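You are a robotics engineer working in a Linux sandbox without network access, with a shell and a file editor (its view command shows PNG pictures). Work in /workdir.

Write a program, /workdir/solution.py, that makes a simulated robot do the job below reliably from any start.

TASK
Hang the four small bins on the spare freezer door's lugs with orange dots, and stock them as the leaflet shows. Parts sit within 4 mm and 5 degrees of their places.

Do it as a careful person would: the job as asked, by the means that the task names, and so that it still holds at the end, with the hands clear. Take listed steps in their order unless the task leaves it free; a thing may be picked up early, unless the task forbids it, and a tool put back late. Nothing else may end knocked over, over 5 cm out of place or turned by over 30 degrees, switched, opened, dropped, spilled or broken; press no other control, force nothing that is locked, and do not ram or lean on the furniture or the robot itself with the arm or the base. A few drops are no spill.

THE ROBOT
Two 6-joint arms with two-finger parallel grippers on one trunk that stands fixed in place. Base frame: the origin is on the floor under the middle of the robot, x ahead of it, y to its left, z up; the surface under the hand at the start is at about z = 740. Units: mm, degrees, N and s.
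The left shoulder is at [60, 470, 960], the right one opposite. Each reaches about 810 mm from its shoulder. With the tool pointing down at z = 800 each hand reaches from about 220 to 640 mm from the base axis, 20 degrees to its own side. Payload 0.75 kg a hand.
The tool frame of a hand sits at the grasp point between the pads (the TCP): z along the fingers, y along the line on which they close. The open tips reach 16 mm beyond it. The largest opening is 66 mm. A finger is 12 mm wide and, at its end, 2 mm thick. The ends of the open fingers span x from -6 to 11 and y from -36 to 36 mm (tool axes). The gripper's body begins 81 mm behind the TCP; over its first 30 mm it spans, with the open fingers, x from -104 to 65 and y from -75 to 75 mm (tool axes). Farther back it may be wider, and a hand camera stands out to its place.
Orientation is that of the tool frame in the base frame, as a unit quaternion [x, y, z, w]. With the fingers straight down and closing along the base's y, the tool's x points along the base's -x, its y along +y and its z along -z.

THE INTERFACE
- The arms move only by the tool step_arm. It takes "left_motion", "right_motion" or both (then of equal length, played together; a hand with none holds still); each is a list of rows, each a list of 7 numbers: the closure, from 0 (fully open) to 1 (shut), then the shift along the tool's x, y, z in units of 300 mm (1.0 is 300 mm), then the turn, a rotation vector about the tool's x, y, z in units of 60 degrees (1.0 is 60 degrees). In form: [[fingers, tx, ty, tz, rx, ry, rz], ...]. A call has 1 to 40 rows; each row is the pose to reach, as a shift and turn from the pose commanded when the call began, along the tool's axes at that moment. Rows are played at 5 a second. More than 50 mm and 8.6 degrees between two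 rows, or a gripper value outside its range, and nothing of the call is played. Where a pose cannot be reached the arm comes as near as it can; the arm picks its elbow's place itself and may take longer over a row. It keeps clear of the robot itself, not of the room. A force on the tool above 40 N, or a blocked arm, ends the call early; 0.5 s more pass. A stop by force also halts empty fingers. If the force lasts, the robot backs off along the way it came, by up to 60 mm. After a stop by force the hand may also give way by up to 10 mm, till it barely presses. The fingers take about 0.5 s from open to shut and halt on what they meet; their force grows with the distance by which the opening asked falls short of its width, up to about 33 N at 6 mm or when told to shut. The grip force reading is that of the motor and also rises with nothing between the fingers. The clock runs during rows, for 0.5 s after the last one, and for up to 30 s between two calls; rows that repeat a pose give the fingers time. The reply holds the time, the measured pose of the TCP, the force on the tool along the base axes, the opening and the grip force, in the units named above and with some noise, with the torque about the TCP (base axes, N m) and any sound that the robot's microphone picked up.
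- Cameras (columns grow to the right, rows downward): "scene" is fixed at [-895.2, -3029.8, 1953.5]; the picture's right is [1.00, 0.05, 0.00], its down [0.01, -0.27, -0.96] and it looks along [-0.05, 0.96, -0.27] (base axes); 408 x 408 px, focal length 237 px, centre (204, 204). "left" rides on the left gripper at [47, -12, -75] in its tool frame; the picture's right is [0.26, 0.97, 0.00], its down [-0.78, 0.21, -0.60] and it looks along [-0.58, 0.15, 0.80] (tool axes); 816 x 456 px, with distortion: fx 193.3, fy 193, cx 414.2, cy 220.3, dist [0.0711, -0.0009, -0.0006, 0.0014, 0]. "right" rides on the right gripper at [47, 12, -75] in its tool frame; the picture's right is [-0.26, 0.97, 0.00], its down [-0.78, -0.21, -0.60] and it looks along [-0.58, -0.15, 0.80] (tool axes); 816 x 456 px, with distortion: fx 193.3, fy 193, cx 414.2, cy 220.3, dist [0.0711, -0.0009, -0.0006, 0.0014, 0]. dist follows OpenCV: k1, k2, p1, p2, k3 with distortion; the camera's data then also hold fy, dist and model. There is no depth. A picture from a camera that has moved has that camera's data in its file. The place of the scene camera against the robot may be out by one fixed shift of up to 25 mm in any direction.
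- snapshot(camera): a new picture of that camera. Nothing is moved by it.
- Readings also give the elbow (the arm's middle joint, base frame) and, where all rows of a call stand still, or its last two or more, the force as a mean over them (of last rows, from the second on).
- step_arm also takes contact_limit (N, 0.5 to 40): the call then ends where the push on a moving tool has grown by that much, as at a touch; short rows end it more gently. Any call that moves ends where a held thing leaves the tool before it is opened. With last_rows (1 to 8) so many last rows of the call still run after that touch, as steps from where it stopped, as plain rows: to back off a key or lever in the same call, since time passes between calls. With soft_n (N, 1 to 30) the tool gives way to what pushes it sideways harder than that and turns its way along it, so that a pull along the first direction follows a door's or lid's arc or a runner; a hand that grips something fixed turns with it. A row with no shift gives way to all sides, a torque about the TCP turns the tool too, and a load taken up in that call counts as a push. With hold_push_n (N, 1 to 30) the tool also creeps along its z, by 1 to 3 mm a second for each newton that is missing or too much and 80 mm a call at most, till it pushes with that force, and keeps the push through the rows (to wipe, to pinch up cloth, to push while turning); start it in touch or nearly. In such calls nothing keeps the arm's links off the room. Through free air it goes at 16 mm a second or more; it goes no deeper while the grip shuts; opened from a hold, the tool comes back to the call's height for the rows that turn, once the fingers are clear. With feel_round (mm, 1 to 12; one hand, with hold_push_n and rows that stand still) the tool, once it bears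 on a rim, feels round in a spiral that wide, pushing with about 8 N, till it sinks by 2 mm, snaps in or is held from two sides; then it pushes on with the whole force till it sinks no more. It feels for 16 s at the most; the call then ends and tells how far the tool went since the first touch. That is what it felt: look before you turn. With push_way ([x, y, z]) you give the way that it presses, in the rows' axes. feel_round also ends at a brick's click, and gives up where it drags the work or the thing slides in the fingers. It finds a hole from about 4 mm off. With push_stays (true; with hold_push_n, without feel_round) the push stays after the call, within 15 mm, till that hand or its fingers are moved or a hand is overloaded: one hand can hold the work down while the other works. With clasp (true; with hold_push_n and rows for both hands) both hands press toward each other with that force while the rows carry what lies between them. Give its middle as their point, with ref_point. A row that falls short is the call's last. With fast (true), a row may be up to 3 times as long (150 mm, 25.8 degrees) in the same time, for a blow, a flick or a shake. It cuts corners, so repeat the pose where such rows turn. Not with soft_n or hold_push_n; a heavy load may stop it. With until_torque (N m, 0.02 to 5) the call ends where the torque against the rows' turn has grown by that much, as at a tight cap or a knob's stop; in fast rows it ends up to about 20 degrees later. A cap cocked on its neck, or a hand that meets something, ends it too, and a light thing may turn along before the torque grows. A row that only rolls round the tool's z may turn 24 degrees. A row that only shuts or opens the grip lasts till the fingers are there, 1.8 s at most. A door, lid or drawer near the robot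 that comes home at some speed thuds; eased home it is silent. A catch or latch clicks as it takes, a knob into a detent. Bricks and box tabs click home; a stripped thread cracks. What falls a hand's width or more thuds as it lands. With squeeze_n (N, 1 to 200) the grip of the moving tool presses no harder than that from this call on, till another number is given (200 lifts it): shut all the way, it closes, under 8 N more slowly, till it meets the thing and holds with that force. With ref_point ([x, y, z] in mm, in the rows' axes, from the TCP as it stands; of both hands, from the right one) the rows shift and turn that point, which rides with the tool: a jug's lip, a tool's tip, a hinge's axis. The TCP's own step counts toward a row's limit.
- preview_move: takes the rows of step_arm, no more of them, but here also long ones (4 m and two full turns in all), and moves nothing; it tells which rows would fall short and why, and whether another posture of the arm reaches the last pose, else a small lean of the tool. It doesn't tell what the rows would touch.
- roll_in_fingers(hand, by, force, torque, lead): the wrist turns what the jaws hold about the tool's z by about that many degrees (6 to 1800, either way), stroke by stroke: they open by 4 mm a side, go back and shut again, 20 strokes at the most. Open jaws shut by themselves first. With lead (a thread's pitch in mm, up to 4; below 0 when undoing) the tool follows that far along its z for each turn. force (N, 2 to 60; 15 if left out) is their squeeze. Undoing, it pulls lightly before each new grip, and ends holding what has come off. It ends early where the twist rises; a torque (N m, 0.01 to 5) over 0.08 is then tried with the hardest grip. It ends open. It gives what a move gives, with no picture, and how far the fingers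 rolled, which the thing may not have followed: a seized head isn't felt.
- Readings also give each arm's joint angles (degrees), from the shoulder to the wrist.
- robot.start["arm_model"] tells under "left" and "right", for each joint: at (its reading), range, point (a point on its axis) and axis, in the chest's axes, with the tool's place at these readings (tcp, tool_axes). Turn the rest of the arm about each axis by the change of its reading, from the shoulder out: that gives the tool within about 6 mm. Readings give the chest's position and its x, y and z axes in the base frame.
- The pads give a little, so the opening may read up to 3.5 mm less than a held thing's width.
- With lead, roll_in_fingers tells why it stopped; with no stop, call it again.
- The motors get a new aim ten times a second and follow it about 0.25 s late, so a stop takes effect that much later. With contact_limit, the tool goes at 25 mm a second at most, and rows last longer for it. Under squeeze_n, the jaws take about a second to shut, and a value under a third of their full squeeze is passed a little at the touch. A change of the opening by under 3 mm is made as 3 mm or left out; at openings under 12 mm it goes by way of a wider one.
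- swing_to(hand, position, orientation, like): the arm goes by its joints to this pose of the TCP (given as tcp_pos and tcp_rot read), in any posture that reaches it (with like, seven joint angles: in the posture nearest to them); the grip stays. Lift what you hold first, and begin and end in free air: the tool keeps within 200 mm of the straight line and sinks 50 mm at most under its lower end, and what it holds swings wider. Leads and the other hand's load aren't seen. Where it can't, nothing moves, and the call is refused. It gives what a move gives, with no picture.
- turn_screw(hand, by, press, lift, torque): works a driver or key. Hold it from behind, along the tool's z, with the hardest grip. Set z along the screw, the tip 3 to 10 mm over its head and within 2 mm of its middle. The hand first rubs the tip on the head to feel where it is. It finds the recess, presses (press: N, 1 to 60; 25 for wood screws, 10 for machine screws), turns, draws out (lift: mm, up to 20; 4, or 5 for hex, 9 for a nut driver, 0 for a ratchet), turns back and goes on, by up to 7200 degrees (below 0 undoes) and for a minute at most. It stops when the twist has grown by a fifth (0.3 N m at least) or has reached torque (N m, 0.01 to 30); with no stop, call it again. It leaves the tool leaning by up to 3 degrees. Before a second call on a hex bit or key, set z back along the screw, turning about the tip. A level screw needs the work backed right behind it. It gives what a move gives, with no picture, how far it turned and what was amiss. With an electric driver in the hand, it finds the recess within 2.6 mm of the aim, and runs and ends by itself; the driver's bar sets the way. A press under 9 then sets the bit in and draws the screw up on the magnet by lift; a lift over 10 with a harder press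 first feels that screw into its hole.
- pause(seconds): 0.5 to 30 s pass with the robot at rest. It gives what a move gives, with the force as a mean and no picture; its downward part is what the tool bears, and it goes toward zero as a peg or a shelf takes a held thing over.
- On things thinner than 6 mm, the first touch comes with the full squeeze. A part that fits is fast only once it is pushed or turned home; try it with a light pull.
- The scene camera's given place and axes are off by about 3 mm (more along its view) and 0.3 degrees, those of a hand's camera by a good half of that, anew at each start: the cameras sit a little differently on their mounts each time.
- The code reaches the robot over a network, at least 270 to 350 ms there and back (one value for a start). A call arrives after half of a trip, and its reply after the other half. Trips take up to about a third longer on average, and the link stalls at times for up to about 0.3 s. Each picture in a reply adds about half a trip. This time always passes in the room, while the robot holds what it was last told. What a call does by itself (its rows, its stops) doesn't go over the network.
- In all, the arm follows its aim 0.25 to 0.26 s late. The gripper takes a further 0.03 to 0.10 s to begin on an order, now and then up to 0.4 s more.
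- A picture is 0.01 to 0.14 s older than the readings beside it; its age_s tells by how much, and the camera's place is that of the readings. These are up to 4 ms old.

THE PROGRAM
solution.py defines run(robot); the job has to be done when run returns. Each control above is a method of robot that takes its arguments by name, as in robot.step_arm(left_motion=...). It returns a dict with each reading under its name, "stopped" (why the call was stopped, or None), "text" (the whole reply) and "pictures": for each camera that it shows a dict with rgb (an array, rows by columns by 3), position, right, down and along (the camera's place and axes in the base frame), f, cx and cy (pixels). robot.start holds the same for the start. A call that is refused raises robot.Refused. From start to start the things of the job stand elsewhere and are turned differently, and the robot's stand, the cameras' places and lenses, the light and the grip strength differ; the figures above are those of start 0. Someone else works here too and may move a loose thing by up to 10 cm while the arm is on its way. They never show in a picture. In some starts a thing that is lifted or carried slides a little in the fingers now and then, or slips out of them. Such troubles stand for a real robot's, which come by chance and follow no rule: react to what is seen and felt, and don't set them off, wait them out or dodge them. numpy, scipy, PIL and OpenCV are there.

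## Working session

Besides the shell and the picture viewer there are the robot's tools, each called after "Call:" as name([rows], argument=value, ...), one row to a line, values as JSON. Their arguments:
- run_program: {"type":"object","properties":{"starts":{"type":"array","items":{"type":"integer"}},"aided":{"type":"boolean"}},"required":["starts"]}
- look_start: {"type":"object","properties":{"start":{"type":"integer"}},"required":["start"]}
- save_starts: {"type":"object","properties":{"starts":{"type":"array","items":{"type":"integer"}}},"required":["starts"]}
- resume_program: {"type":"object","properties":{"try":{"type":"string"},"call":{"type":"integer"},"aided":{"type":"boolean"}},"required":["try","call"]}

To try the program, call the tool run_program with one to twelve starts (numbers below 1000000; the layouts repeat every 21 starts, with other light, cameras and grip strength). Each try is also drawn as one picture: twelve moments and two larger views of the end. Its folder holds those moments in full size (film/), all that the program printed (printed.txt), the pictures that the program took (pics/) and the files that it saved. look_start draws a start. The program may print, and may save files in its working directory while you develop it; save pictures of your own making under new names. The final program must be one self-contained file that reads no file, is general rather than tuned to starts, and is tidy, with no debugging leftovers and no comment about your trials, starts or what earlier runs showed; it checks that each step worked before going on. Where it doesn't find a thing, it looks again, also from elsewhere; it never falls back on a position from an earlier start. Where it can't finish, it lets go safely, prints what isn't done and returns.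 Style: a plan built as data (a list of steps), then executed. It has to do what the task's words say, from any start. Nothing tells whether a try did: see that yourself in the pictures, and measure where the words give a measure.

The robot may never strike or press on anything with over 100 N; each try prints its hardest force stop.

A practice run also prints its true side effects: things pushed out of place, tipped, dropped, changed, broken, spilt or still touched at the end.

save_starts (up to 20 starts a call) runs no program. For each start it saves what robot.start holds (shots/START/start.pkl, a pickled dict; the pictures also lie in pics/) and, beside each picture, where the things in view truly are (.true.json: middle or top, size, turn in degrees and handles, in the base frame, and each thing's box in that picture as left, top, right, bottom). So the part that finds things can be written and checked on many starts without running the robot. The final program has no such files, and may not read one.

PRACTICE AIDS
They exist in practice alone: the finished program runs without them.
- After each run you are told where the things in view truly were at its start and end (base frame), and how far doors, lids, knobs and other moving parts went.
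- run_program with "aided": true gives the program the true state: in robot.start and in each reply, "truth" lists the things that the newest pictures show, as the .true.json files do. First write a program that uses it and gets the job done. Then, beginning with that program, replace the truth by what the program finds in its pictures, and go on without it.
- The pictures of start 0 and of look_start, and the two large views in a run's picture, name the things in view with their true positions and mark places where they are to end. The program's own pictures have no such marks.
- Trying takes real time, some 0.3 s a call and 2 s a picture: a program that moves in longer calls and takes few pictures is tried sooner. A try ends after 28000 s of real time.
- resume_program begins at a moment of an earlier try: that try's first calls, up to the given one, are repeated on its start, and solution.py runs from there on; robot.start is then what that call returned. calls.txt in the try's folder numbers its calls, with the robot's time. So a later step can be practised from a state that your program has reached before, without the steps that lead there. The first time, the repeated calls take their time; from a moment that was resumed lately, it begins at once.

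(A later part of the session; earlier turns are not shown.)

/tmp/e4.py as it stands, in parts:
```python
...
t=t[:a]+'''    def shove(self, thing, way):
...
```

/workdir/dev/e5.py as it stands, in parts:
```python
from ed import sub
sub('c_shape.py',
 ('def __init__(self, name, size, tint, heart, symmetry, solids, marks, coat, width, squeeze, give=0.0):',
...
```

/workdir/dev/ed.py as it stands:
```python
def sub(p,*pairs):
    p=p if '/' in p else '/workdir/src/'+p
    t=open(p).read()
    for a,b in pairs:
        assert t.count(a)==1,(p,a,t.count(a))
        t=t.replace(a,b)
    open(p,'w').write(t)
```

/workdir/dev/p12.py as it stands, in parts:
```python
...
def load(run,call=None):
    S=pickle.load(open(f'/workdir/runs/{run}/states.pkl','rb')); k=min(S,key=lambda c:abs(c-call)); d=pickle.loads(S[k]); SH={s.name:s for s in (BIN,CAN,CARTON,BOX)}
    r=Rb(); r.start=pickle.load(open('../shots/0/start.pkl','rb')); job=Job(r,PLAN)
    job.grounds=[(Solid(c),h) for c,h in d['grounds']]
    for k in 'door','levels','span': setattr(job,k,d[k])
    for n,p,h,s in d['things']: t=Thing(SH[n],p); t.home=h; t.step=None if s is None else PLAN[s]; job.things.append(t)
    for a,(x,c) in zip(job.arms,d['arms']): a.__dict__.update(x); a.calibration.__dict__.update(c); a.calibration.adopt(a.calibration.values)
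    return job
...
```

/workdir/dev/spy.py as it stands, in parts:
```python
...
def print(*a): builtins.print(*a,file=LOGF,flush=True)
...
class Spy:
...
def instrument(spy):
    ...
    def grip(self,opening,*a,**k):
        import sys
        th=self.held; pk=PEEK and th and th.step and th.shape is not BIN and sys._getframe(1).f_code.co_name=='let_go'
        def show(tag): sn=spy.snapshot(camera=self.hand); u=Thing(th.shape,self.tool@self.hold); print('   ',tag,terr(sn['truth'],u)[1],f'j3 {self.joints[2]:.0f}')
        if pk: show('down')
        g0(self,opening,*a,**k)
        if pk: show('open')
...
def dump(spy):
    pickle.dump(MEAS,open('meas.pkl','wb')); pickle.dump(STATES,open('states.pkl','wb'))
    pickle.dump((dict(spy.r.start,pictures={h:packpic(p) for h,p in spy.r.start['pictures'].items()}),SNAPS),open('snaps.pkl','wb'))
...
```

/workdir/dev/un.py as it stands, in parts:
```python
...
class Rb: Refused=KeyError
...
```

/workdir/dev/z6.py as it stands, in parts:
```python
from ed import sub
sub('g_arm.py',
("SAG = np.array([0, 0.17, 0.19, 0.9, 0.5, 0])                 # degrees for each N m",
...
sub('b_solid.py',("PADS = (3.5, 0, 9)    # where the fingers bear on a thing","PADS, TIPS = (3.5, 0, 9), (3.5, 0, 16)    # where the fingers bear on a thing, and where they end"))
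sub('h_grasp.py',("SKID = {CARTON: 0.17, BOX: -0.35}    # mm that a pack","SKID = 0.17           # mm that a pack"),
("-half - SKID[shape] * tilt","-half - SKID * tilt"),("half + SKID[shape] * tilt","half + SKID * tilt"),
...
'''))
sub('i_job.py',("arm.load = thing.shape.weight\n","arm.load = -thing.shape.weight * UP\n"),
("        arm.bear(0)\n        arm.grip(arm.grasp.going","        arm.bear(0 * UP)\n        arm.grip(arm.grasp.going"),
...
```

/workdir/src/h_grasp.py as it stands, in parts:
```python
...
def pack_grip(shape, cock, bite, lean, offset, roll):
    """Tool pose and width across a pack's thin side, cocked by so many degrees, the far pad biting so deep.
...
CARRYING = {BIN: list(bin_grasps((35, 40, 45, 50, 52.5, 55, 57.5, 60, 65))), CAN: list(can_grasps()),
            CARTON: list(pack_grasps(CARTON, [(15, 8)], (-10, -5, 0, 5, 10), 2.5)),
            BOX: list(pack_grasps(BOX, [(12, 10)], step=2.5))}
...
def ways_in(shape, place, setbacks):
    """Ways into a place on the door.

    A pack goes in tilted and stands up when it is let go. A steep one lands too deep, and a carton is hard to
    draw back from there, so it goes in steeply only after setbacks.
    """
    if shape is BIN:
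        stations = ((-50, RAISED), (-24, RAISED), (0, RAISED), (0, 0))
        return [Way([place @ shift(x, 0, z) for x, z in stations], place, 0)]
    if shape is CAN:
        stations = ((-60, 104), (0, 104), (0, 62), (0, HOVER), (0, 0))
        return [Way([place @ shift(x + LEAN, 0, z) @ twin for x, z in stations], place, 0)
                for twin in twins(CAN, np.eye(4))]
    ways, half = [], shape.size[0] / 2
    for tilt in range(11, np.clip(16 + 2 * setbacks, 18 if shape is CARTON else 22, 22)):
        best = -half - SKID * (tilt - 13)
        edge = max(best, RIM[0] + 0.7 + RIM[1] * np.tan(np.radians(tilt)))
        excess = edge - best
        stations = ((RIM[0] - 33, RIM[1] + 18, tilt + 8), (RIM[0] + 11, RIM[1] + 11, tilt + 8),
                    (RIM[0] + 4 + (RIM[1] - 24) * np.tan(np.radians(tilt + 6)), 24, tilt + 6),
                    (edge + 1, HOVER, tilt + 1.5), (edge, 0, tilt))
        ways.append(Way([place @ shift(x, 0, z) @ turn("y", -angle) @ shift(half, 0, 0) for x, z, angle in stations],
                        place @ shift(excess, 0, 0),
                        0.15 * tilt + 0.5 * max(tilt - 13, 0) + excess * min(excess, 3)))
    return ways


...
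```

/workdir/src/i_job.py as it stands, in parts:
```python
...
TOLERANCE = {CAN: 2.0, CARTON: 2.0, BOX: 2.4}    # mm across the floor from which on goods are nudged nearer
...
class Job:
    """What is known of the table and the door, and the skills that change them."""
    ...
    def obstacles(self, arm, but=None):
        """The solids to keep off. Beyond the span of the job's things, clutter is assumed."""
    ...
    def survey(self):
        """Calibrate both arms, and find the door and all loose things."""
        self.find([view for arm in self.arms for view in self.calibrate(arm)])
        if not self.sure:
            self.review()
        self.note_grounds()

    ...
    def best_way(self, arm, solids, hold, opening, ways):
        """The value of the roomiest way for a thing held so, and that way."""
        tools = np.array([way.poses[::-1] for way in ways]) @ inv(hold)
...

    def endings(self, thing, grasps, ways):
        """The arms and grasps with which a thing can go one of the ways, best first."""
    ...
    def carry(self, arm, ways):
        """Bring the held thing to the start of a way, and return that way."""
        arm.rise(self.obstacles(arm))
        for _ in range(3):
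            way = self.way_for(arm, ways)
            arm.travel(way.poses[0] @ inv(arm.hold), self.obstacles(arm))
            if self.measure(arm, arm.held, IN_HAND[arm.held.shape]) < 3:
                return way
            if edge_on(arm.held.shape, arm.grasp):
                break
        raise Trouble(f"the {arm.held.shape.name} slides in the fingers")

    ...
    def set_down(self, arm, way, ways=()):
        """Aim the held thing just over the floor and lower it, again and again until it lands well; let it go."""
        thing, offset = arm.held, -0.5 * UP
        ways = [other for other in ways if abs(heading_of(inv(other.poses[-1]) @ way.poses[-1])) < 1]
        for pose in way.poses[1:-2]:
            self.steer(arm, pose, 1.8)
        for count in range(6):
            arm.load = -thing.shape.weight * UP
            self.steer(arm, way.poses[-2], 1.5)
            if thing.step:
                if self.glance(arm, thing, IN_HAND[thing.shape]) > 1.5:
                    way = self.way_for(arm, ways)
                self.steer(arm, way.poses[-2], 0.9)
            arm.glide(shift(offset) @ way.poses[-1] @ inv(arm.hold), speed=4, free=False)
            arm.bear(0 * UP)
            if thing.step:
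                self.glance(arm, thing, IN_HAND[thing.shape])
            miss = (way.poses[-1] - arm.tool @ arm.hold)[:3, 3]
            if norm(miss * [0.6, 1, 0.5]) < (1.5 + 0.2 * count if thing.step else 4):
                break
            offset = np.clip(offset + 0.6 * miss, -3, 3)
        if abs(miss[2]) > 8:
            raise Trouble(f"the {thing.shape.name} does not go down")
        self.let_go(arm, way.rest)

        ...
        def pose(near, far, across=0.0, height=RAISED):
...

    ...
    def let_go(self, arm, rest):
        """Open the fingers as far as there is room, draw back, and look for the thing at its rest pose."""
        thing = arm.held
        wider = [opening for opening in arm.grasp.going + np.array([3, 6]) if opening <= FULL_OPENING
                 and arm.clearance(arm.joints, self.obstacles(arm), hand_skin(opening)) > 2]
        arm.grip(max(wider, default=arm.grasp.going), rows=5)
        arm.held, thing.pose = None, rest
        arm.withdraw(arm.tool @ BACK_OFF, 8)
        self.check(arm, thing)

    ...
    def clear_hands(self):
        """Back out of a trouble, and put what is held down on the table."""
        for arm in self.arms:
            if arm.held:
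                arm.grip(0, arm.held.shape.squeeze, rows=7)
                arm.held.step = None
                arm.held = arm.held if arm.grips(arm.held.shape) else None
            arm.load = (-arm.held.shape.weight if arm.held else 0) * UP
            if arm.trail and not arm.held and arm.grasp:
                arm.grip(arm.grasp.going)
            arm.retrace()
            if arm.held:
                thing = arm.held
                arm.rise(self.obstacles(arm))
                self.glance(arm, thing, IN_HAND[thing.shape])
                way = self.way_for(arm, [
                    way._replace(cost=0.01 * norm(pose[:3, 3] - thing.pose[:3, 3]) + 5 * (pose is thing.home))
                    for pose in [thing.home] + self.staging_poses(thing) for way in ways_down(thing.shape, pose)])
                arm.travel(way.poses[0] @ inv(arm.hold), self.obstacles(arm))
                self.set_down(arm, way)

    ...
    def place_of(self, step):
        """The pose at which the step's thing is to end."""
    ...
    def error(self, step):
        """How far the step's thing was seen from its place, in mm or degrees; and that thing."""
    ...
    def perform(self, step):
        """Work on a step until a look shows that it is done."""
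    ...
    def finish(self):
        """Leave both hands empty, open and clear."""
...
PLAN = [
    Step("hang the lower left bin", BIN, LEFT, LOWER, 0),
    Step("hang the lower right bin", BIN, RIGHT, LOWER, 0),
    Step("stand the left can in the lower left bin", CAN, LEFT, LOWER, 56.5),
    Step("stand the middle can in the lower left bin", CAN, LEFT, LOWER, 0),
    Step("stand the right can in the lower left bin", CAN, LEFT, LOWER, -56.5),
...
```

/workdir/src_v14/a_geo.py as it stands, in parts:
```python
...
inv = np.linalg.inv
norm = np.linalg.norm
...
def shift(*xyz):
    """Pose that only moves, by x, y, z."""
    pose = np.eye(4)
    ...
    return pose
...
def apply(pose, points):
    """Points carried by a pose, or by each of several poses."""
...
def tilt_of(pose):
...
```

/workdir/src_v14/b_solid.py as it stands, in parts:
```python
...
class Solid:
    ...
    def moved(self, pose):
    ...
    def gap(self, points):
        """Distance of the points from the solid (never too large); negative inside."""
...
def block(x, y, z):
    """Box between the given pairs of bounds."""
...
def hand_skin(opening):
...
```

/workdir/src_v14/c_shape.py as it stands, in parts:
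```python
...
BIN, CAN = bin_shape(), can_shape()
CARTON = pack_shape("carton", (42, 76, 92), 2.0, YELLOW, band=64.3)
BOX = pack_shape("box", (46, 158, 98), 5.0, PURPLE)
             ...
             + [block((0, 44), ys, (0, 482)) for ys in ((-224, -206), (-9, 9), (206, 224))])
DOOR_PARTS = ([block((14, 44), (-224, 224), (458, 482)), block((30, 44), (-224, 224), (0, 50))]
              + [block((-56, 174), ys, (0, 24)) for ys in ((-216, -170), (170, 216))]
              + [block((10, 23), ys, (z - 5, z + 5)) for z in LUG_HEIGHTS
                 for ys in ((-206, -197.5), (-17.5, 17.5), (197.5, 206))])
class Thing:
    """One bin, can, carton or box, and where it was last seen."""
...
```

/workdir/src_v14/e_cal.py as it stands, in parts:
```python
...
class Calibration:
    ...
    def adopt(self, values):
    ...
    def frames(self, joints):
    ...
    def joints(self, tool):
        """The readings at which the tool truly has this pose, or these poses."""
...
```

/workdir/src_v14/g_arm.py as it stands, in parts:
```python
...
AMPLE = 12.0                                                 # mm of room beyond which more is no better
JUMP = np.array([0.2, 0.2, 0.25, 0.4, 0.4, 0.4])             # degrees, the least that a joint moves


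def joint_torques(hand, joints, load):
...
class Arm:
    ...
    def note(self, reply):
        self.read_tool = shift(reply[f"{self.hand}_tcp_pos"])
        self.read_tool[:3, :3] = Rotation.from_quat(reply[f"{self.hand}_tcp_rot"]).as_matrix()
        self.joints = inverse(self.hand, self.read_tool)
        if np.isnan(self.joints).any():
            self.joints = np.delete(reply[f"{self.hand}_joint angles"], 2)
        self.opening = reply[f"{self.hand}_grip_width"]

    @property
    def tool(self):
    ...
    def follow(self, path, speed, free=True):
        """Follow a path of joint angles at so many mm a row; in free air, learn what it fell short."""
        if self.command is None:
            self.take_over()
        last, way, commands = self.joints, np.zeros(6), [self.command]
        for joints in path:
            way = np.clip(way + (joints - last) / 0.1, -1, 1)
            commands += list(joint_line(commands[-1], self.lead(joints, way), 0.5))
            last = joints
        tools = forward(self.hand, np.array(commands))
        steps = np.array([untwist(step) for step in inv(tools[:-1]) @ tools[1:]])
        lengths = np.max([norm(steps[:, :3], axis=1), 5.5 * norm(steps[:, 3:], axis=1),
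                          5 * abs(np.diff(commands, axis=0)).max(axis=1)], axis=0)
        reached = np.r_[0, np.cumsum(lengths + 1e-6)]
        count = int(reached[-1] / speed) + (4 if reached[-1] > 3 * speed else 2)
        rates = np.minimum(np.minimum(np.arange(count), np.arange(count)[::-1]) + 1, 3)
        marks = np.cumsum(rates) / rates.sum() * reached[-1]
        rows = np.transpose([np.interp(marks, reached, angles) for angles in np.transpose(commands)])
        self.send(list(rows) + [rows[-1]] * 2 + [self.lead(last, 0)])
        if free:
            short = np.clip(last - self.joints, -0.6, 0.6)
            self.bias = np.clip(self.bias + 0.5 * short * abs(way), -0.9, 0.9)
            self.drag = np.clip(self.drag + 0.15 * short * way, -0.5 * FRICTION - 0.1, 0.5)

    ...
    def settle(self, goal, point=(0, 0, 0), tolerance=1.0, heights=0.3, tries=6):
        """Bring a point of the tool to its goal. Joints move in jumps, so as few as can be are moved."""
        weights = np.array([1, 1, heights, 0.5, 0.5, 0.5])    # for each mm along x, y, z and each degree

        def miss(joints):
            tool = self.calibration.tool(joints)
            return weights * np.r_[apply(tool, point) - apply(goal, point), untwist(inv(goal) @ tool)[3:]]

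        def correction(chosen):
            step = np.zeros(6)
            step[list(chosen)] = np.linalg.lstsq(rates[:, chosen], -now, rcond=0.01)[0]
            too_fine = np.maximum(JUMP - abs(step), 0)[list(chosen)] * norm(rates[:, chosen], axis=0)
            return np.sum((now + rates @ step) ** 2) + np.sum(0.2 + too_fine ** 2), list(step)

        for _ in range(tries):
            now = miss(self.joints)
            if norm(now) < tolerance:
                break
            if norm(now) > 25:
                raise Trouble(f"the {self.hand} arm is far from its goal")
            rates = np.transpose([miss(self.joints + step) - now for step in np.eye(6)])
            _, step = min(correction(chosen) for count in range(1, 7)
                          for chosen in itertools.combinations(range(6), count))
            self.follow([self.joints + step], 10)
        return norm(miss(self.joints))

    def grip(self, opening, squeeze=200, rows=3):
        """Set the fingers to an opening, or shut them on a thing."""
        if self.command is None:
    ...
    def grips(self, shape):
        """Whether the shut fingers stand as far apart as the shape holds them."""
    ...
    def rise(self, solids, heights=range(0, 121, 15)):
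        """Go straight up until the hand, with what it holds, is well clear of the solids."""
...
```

```bash
cd /workdir; cp -r src src_v15; cd dev; cat ed.py; cat > e60.py <<'E'
from ed import sub
sub('h_grasp.py',('''    A pack goes in tilted and stands up when it is let go. A steep one lands too deep, and a carton is hard to
    draw back from there, so it goes in steeply only after setbacks.
''','''    A pack goes in tilted and stands up when it is let go. A steep one lands too deep, and a carton is hard to
    draw back from there, so it goes in steeply only after setbacks. The box must lean more, to keep the hand
    off the door's top rail.
'''),
('''    for tilt in range(11, np.clip(16 + 2 * setbacks, 18 if shape is CARTON else 22, 22)):
''','''    for tilt in range(11, np.clip(16 + 2 * setbacks, 18, 22)) if shape is CARTON else range(15, 23):
'''),
('''                        0.15 * tilt + 0.5 * max(tilt - 13, 0) + excess * min(excess, 3)))
''','''                        0.15 * tilt + 0.5 * max(tilt - 13, 0) + excess * min(excess, 3 if shape is CARTON else 0.8)))
'''))
E
python3 e60.py; cat > t60.py <<'E'
from un import *
import i_job,c_shape
door,levels,span,things,cal=pickle.load(open('t59.pkl','rb')); SH={s.name:s for s in (BIN,CAN,CARTON,BOX)}
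r=Rb(); r.start=pickle.load(open('/workdir/shots/59/start.pkl','rb')); job=Job(r,PLAN); job.door,job.levels,job.span=door,levels,span
for a,c in zip(job.arms,cal): a.calibration.adopt(c)
def fill(n):
    job.things=[]
    for s,p,k in things:
        if k is not None and k<n: t=Thing(SH[s],p); t.step=PLAN[k]; job.things.append(t)
for m in 0,2.5:
    DOOR_PARTS[0]=block((14-m,44),(-224,224),(458-m,482))
    for n in 7,8,9:
        fill(n); st=PLAN[n]; th=Thing(st.shape,shift(400,0,740)); place=job.place_of(st); ways=ways_in(st.shape,place,0)
        print(m,st.words)
        for v,a,g,w in job.endings(th,CARRYING,ways)[:7]: print('   ',a.hand,round(v,1),g.pose[:3,3],g.pose[:3,2].round(2),g.pose[:3,0].round(1),'tilt',round(tilt_of(w.poses[-1])),round(w.cost,1))
    arm=job.arms[0]; solids=job.obstacles(arm)
    for roll in 90,-90:
      for lean in 17.5,22.5,25,27.5:
        out=[]
        for cock in 5,7,9,12:
            tool,w=pack_grip(BOX,cock,10,lean,0,roll); v,way=job.best_way(arm,solids,inv(tool),62,ways)
            if way is None: out.append('--'); continue
            p=arm.calibration.joints(np.array(way.poses[::-1])@tool); P=apply(arm.calibration.frames(p)[6],hand_skin(62)).reshape(-1,3)
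            gs=[s.gap(P).min() for s in solids]; k=int(np.argmin(gs))
            out.append(f'cock{cock}: t{tilt_of(way.poses[-1]):.0f} room{gs[k]:.1f}@{k} rail{DOOR_PARTS[0].moved(door).gap(P).min()+m:.1f}')
        print(roll,lean,' | '.join(out))
E
python3 t60.py
```

```text
def sub(p,*pairs):
    p=p if '/' in p else '/workdir/src/'+p
    t=open(p).read()
    for a,b in pairs:
        assert t.count(a)==1,(p,a,t.count(a))
        t=t.replace(a,b)
    open(p,'w').write(t)
0 hang the upper left bin
    left -2.5 [-17.7  86.8  60.8] [ 0.6  0.  -0.8] [0.8 0.  0.6] tilt 0 0
    left -2.5 [-17.7 -86.8  60.8] [ 0.6  0.  -0.8] [0.8 0.  0.6] tilt 0 0
    left -4.0 [-16.7  86.8  61.2] [ 0.7  0.  -0.7] [0.7 0.  0.7] tilt 0 0
    left -4.0 [-16.7 -86.8  61.2] [ 0.7  0.  -0.7] [0.7 0.  0.7] tilt 0 0
    left -5.0 [-17.   86.8  59.2] [ 0.6  0.  -0.8] [0.8 0.  0.6] tilt 0 0
    left -5.6 [-11.  -86.8  62. ] [ 0.8  0.  -0.6] [-0.6  0.  -0.8] tilt 0 0
    left -5.6 [-11.   86.8  62. ] [ 0.8  0.  -0.6] [-0.6  0.  -0.8] tilt 0 0
0 hang the upper right bin
    left -7.6 [-10.6  86.8  63.8] [ 0.8  0.  -0.5] [-0.5  0.  -0.8] tilt 0 0
    left -8.3 [-10.9  86.8  64.8] [ 0.9  0.  -0.5] [-0.5  0.  -0.9] tilt 0 0
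    left -8.6 [-10.3  86.8  62.8] [ 0.8  0.  -0.6] [-0.6  0.  -0.8] tilt 0 0
    left -11.0 [-14.9  86.8  62. ] [ 0.8  0.  -0.6] [0.6 0.  0.8] tilt 0 0
    left -11.4 [-10.7  86.8  62.2] [ 0.8  0.  -0.6] [-0.6  0.  -0.8] tilt 0 0
    left -11.9 [-14.3  86.8  62.5] [ 0.8  0.  -0.6] [0.6 0.  0.8] tilt 0 0
    left -14.9 [-11.3  86.8  66.8] [ 0.9  0.  -0.4] [-0.4  0.  -0.9] tilt 0 0
0 stand the box in the upper left bin
    left 3.8 [-2.3 -0.6 99.1] [ 0.2 -0.1 -1. ] [-0.  -1.   0.1] tilt 15 6.1
    left 3.8 [-2.5 -7.6 99.7] [ 0.2 -0.1 -1. ] [ 0.   1.  -0.1] tilt 15 6.1
    left 3.8 [-2.3 -1.3 99. ] [ 0.2 -0.  -1. ] [-0. -1.  0.] tilt 15 6.1
    left 3.3 [-2.4 -8.3 99.3] [ 0.2 -0.  -1. ] [ 0.  1. -0.] tilt 15 6.1
    left 3.3 [-2.3  2.  99. ] [ 0.2  0.  -1. ] [-0.  1. -0.] tilt 15 6.1
    left 3.0 [-2.3  0.1 99.1] [ 0.2 -0.1 -1. ] [-0.  -1.   0.1] tilt 15 6.1
    left 2.8 [-2.3  2.9 98.8] [ 0.2 -0.3 -0.9] [-0.1 -1.   0.3] tilt 15 6.1
90 17.5 cock5: t18 room7.7@10 rail7.7 | cock7: t16 room6.7@10 rail6.7 | cock9: t15 room7.8@10 rail7.8 | cock12: t15 room11.0@10 rail11.0
90 22.5 cock5: t18 room7.4@10 rail7.4 | cock7: t15 room4.1@10 rail4.1 | cock9: t15 room7.4@10 rail7.4 | cock12: t15 room11.1@10 rail11.1
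90 25 cock5: t17 room5.2@10 rail5.2 | cock7: t16 room6.5@10 rail6.5 | cock9: t15 room7.0@10 rail7.0 | cock12: t15 room11.1@10 rail11.1
90 27.5 cock5: t18 room7.2@10 rail7.2 | cock7: t15 room5.3@10 rail5.3 | cock9: t15 room7.0@10 rail7.0 | cock12: t15 room9.3@9 rail11.6
-90 17.5 cock5: t18 room7.2@10 rail7.2 | cock7: t17 room8.4@10 rail8.4 | cock9: t16 room9.5@10 rail9.5 | cock12: t15 room11.3@10 rail11.3
-90 22.5 cock5: t17 room5.5@10 rail5.5 | cock7: t15 room4.1@10 rail4.1 | cock9: t15 room7.1@10 rail7.1 | cock12: t15 room11.2@10 rail11.2
-90 25 cock5: t17 room5.8@10 rail5.8 | cock7: t15 room5.0@10 rail5.0 | cock9: t15 room7.0@10 rail7.0 | cock12: t16 room13.3@10 rail13.3
-90 27.5 cock5: t16 room3.2@10 rail3.2 | cock7: t15 room4.3@10 rail4.3 | cock9: t15 room7.8@10 rail7.8 | cock12: t15 room11.4@10 rail11.4
2.5 hang the upper left bin
    left -2.5 [-17.7  86.8  60.8] [ 0.6  0.  -0.8] [0.8 0.  0.6] tilt 0 0
    left -2.5 [-17.7 -86.8  60.8] [ 0.6  0.  -0.8] [0.8 0.  0.6] tilt 0 0
    left -4.0 [-16.7  86.8  61.2] [ 0.7  0.  -0.7] [0.7 0.  0.7] tilt 0 0
    left -4.0 [-16.7 -86.8  61.2] [ 0.7  0.  -0.7] [0.7 0.  0.7] tilt 0 0
    left -5.0 [-17.   86.8  59.2] [ 0.6  0.  -0.8] [0.8 0.  0.6] tilt 0 0
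    left -5.6 [-11.  -86.8  62. ] [ 0.8  0.  -0.6] [-0.6  0.  -0.8] tilt 0 0
    left -5.6 [-11.   86.8  62. ] [ 0.8  0.  -0.6] [-0.6  0.  -0.8] tilt 0 0
2.5 hang the upper right bin
    left -7.6 [-10.6  86.8  63.8] [ 0.8  0.  -0.5] [-0.5  0.  -0.8] tilt 0 0
    left -8.3 [-10.9  86.8  64.8] [ 0.9  0.  -0.5] [-0.5  0.  -0.9] tilt 0 0
    left -8.6 [-10.3  86.8  62.8] [ 0.8  0.  -0.6] [-0.6  0.  -0.8] tilt 0 0
    left -11.0 [-14.9  86.8  62. ] [ 0.8  0.  -0.6] [0.6 0.  0.8] tilt 0 0
    left -11.4 [-10.7  86.8  62.2] [ 0.8  0.  -0.6] [-0.6  0.  -0.8] tilt 0 0
    left -11.9 [-14.3  86.8  62.5] [ 0.8  0.  -0.6] [0.6 0.  0.8] tilt 0 0
    left -14.9 [-11.3  86.8  66.8] [ 0.9  0.  -0.4] [-0.4  0.  -0.9] tilt 0 0
2.5 stand the box in the upper left bin
    left 1.8 [-2.3  2.  99. ] [ 0.2  0.  -1. ] [-0.  1. -0.] tilt 16 8.1
    left 1.7 [-2.3 -2.  99. ] [ 0.2  0.  -1. ] [-0. -1. -0.] tilt 16 8.1
    left 1.6 [-2.3 -1.3 99. ] [ 0.2 -0.  -1. ] [-0. -1.  0.] tilt 15 6.1
    left 1.4 [-2.5 -7.6 99.7] [ 0.2 -0.1 -1. ] [ 0.   1.  -0.1] tilt 15 6.1
    left 1.4 [-2.3 -0.6 99.1] [ 0.2 -0.1 -1. ] [-0.  -1.   0.1] tilt 15 6.1
    left 1.3 [-2.4 -8.3 99.3] [ 0.2 -0.  -1. ] [ 0.  1. -0.] tilt 15 6.1
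    left 0.7 [-2.4  8.3 99.3] [ 0.2  0.  -1. ] [ 0. -1. -0.] tilt 15 6.1
90 17.5 cock5: t18 room5.2@10 rail7.7 | cock7: t16 room4.2@10 rail6.7 | cock9: t15 room5.3@10 rail7.8 | cock12: t15 room8.5@10 rail11.0
90 22.5 cock5: t18 room4.9@10 rail7.4 | cock7: t18 room7.3@10 rail9.8 | cock9: t15 room4.9@10 rail7.4 | cock12: t15 room8.6@10 rail11.1
90 25 cock5: t19 room6.6@10 rail9.1 | cock7: t16 room4.0@10 rail6.5 | cock9: t15 room4.5@10 rail7.0 | cock12: t15 room8.6@10 rail11.1
90 27.5 cock5: t18 room4.7@10 rail7.2 | cock7: t17 room5.5@10 rail8.0 | cock9: t15 room4.5@10 rail7.0 | cock12: t15 room9.1@10 rail11.6
-90 17.5 cock5: t18 room4.7@10 rail7.2 | cock7: t17 room5.9@10 rail8.4 | cock9: t16 room7.0@10 rail9.5 | cock12: t15 room8.8@10 rail11.3
-90 22.5 cock5: t18 room4.7@10 rail7.2 | cock7: t19 room9.4@10 rail11.9 | cock9: t15 room4.6@10 rail7.1 | cock12: t15 room8.7@10 rail11.2
-90 25 cock5: t18 room4.3@10 rail6.8 | cock7: t17 room5.6@10 rail8.1 | cock9: t15 room4.5@10 rail7.0 | cock12: t15 room8.5@10 rail11.0
-90 27.5 cock5: t18 room5.6@10 rail8.1 | cock7: t16 room4.1@10 rail6.6 | cock9: t15 room5.3@10 rail7.8 | cock12: t15 room8.9@10 rail11.4
```

```bash
cd /workdir/dev; cat > e61.py <<'E'
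from ed import sub
sub('c_shape.py',('''DOOR_PARTS = ([block((14, 44), (-224, 224), (458, 482)),''','''DOOR_PARTS = ([block((11.5, 44), (-224, 224), (455.5, 482)),'''))
sub('g_arm.py',
('''JUMP = np.array([0.2, 0.2, 0.25, 0.4, 0.4, 0.4])             # degrees, the least that a joint moves
''','''JUMP = np.array([0.2, 0.2, 0.25, 0.4, 0.4, 0.4])             # degrees, the least that a joint moves
BEARING = 21.0                                               # N read at the tool that friction does not explain
'''),
('''        self.opening = reply[f"{self.hand}_grip_width"]
''','''        self.opening = reply[f"{self.hand}_grip_width"]
        self.bearing = norm(reply[f"{self.hand}_wrist_force"]) > BEARING
'''),
('''        if free:
            short''','''        if free and not self.bearing:
            short'''),
('''        """Bring a point of the tool to its goal. Joints move in jumps, so as few as can be are moved."""
        weights = np.array([1, 1, heights, 0.5, 0.5, 0.5])    # for each mm along x, y, z and each degree
''','''        """Bring a point of the tool to its goal, unless something is in the way.

        Joints move in jumps, so as few as can be are moved.
        """
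        weights = np.array([1, 1, heights, 0.5, 0.5, 0.5])    # for each mm along x, y, z and each degree
        learnt = self.bias, self.drag
'''),
('''            self.follow([self.joints + step], 10)
        return''','''            self.follow([self.joints + step], 10)
            if self.bearing:
                self.bias, self.drag = learnt
                break
        return'''))
sub('i_job.py',
('''(1.5 + 0.2 * count if thing.step else 4)''','''(TOLERANCE[thing.shape] - 0.5 + 0.2 * count if thing.step else 4)'''),
('''        """Back out of a trouble, and put what is held down on the table."""
        for arm in self.arms:
            if arm.held:
                arm.grip(0, arm.held.shape.squeeze, rows=7)
                arm.held.step = None
                arm.held = arm.held if arm.grips(arm.held.shape) else None
''','''        """Back out of a trouble, and put what is held down on the table.

        What has slipped out at the door may lie in its place, and will be looked for there first.
        """
        for arm in self.arms:
            thing = arm.held
            if thing:
                arm.grip(0, thing.shape.squeeze, rows=7)
                if arm.grips(thing.shape):
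                    thing.step = None
                else:
                    arm.held, thing.seen = None, False
                    thing.pose = self.place_of(thing.step) if thing.step else thing.pose
'''),
('''                thing = arm.held
                arm.rise(self.obstacles(arm))
''','''                arm.rise(self.obstacles(arm))
'''))
E
python3 e61.py; grep -n "def place_of" -A10 ../src/i_job.py | head -3; cat > boxonly.py <<'E'
def run(robot):
    spy=Spy(robot); instrument(spy)
    try:
        job=Job(spy,PLAN); job.survey()
        for k in 7,9: job.perform(PLAN[k])
        job.finish()
    except Exception: builtins.print(traceback.format_exc()[-300:]); print(traceback.format_exc())
    print('end t',spy.t,[round(spy.job.error(s)[0],1) for s in PLAN]); dump(spy)
E
./mk.sh base.py spy.py boxonly.py
```

```text
433:    def place_of(self, step):
434-        """The pose at which the step's thing is to end."""
435-        height = LUG_HEIGHTS[self.levels[step.column][step.level]] - HOOK_HEIGHT
```

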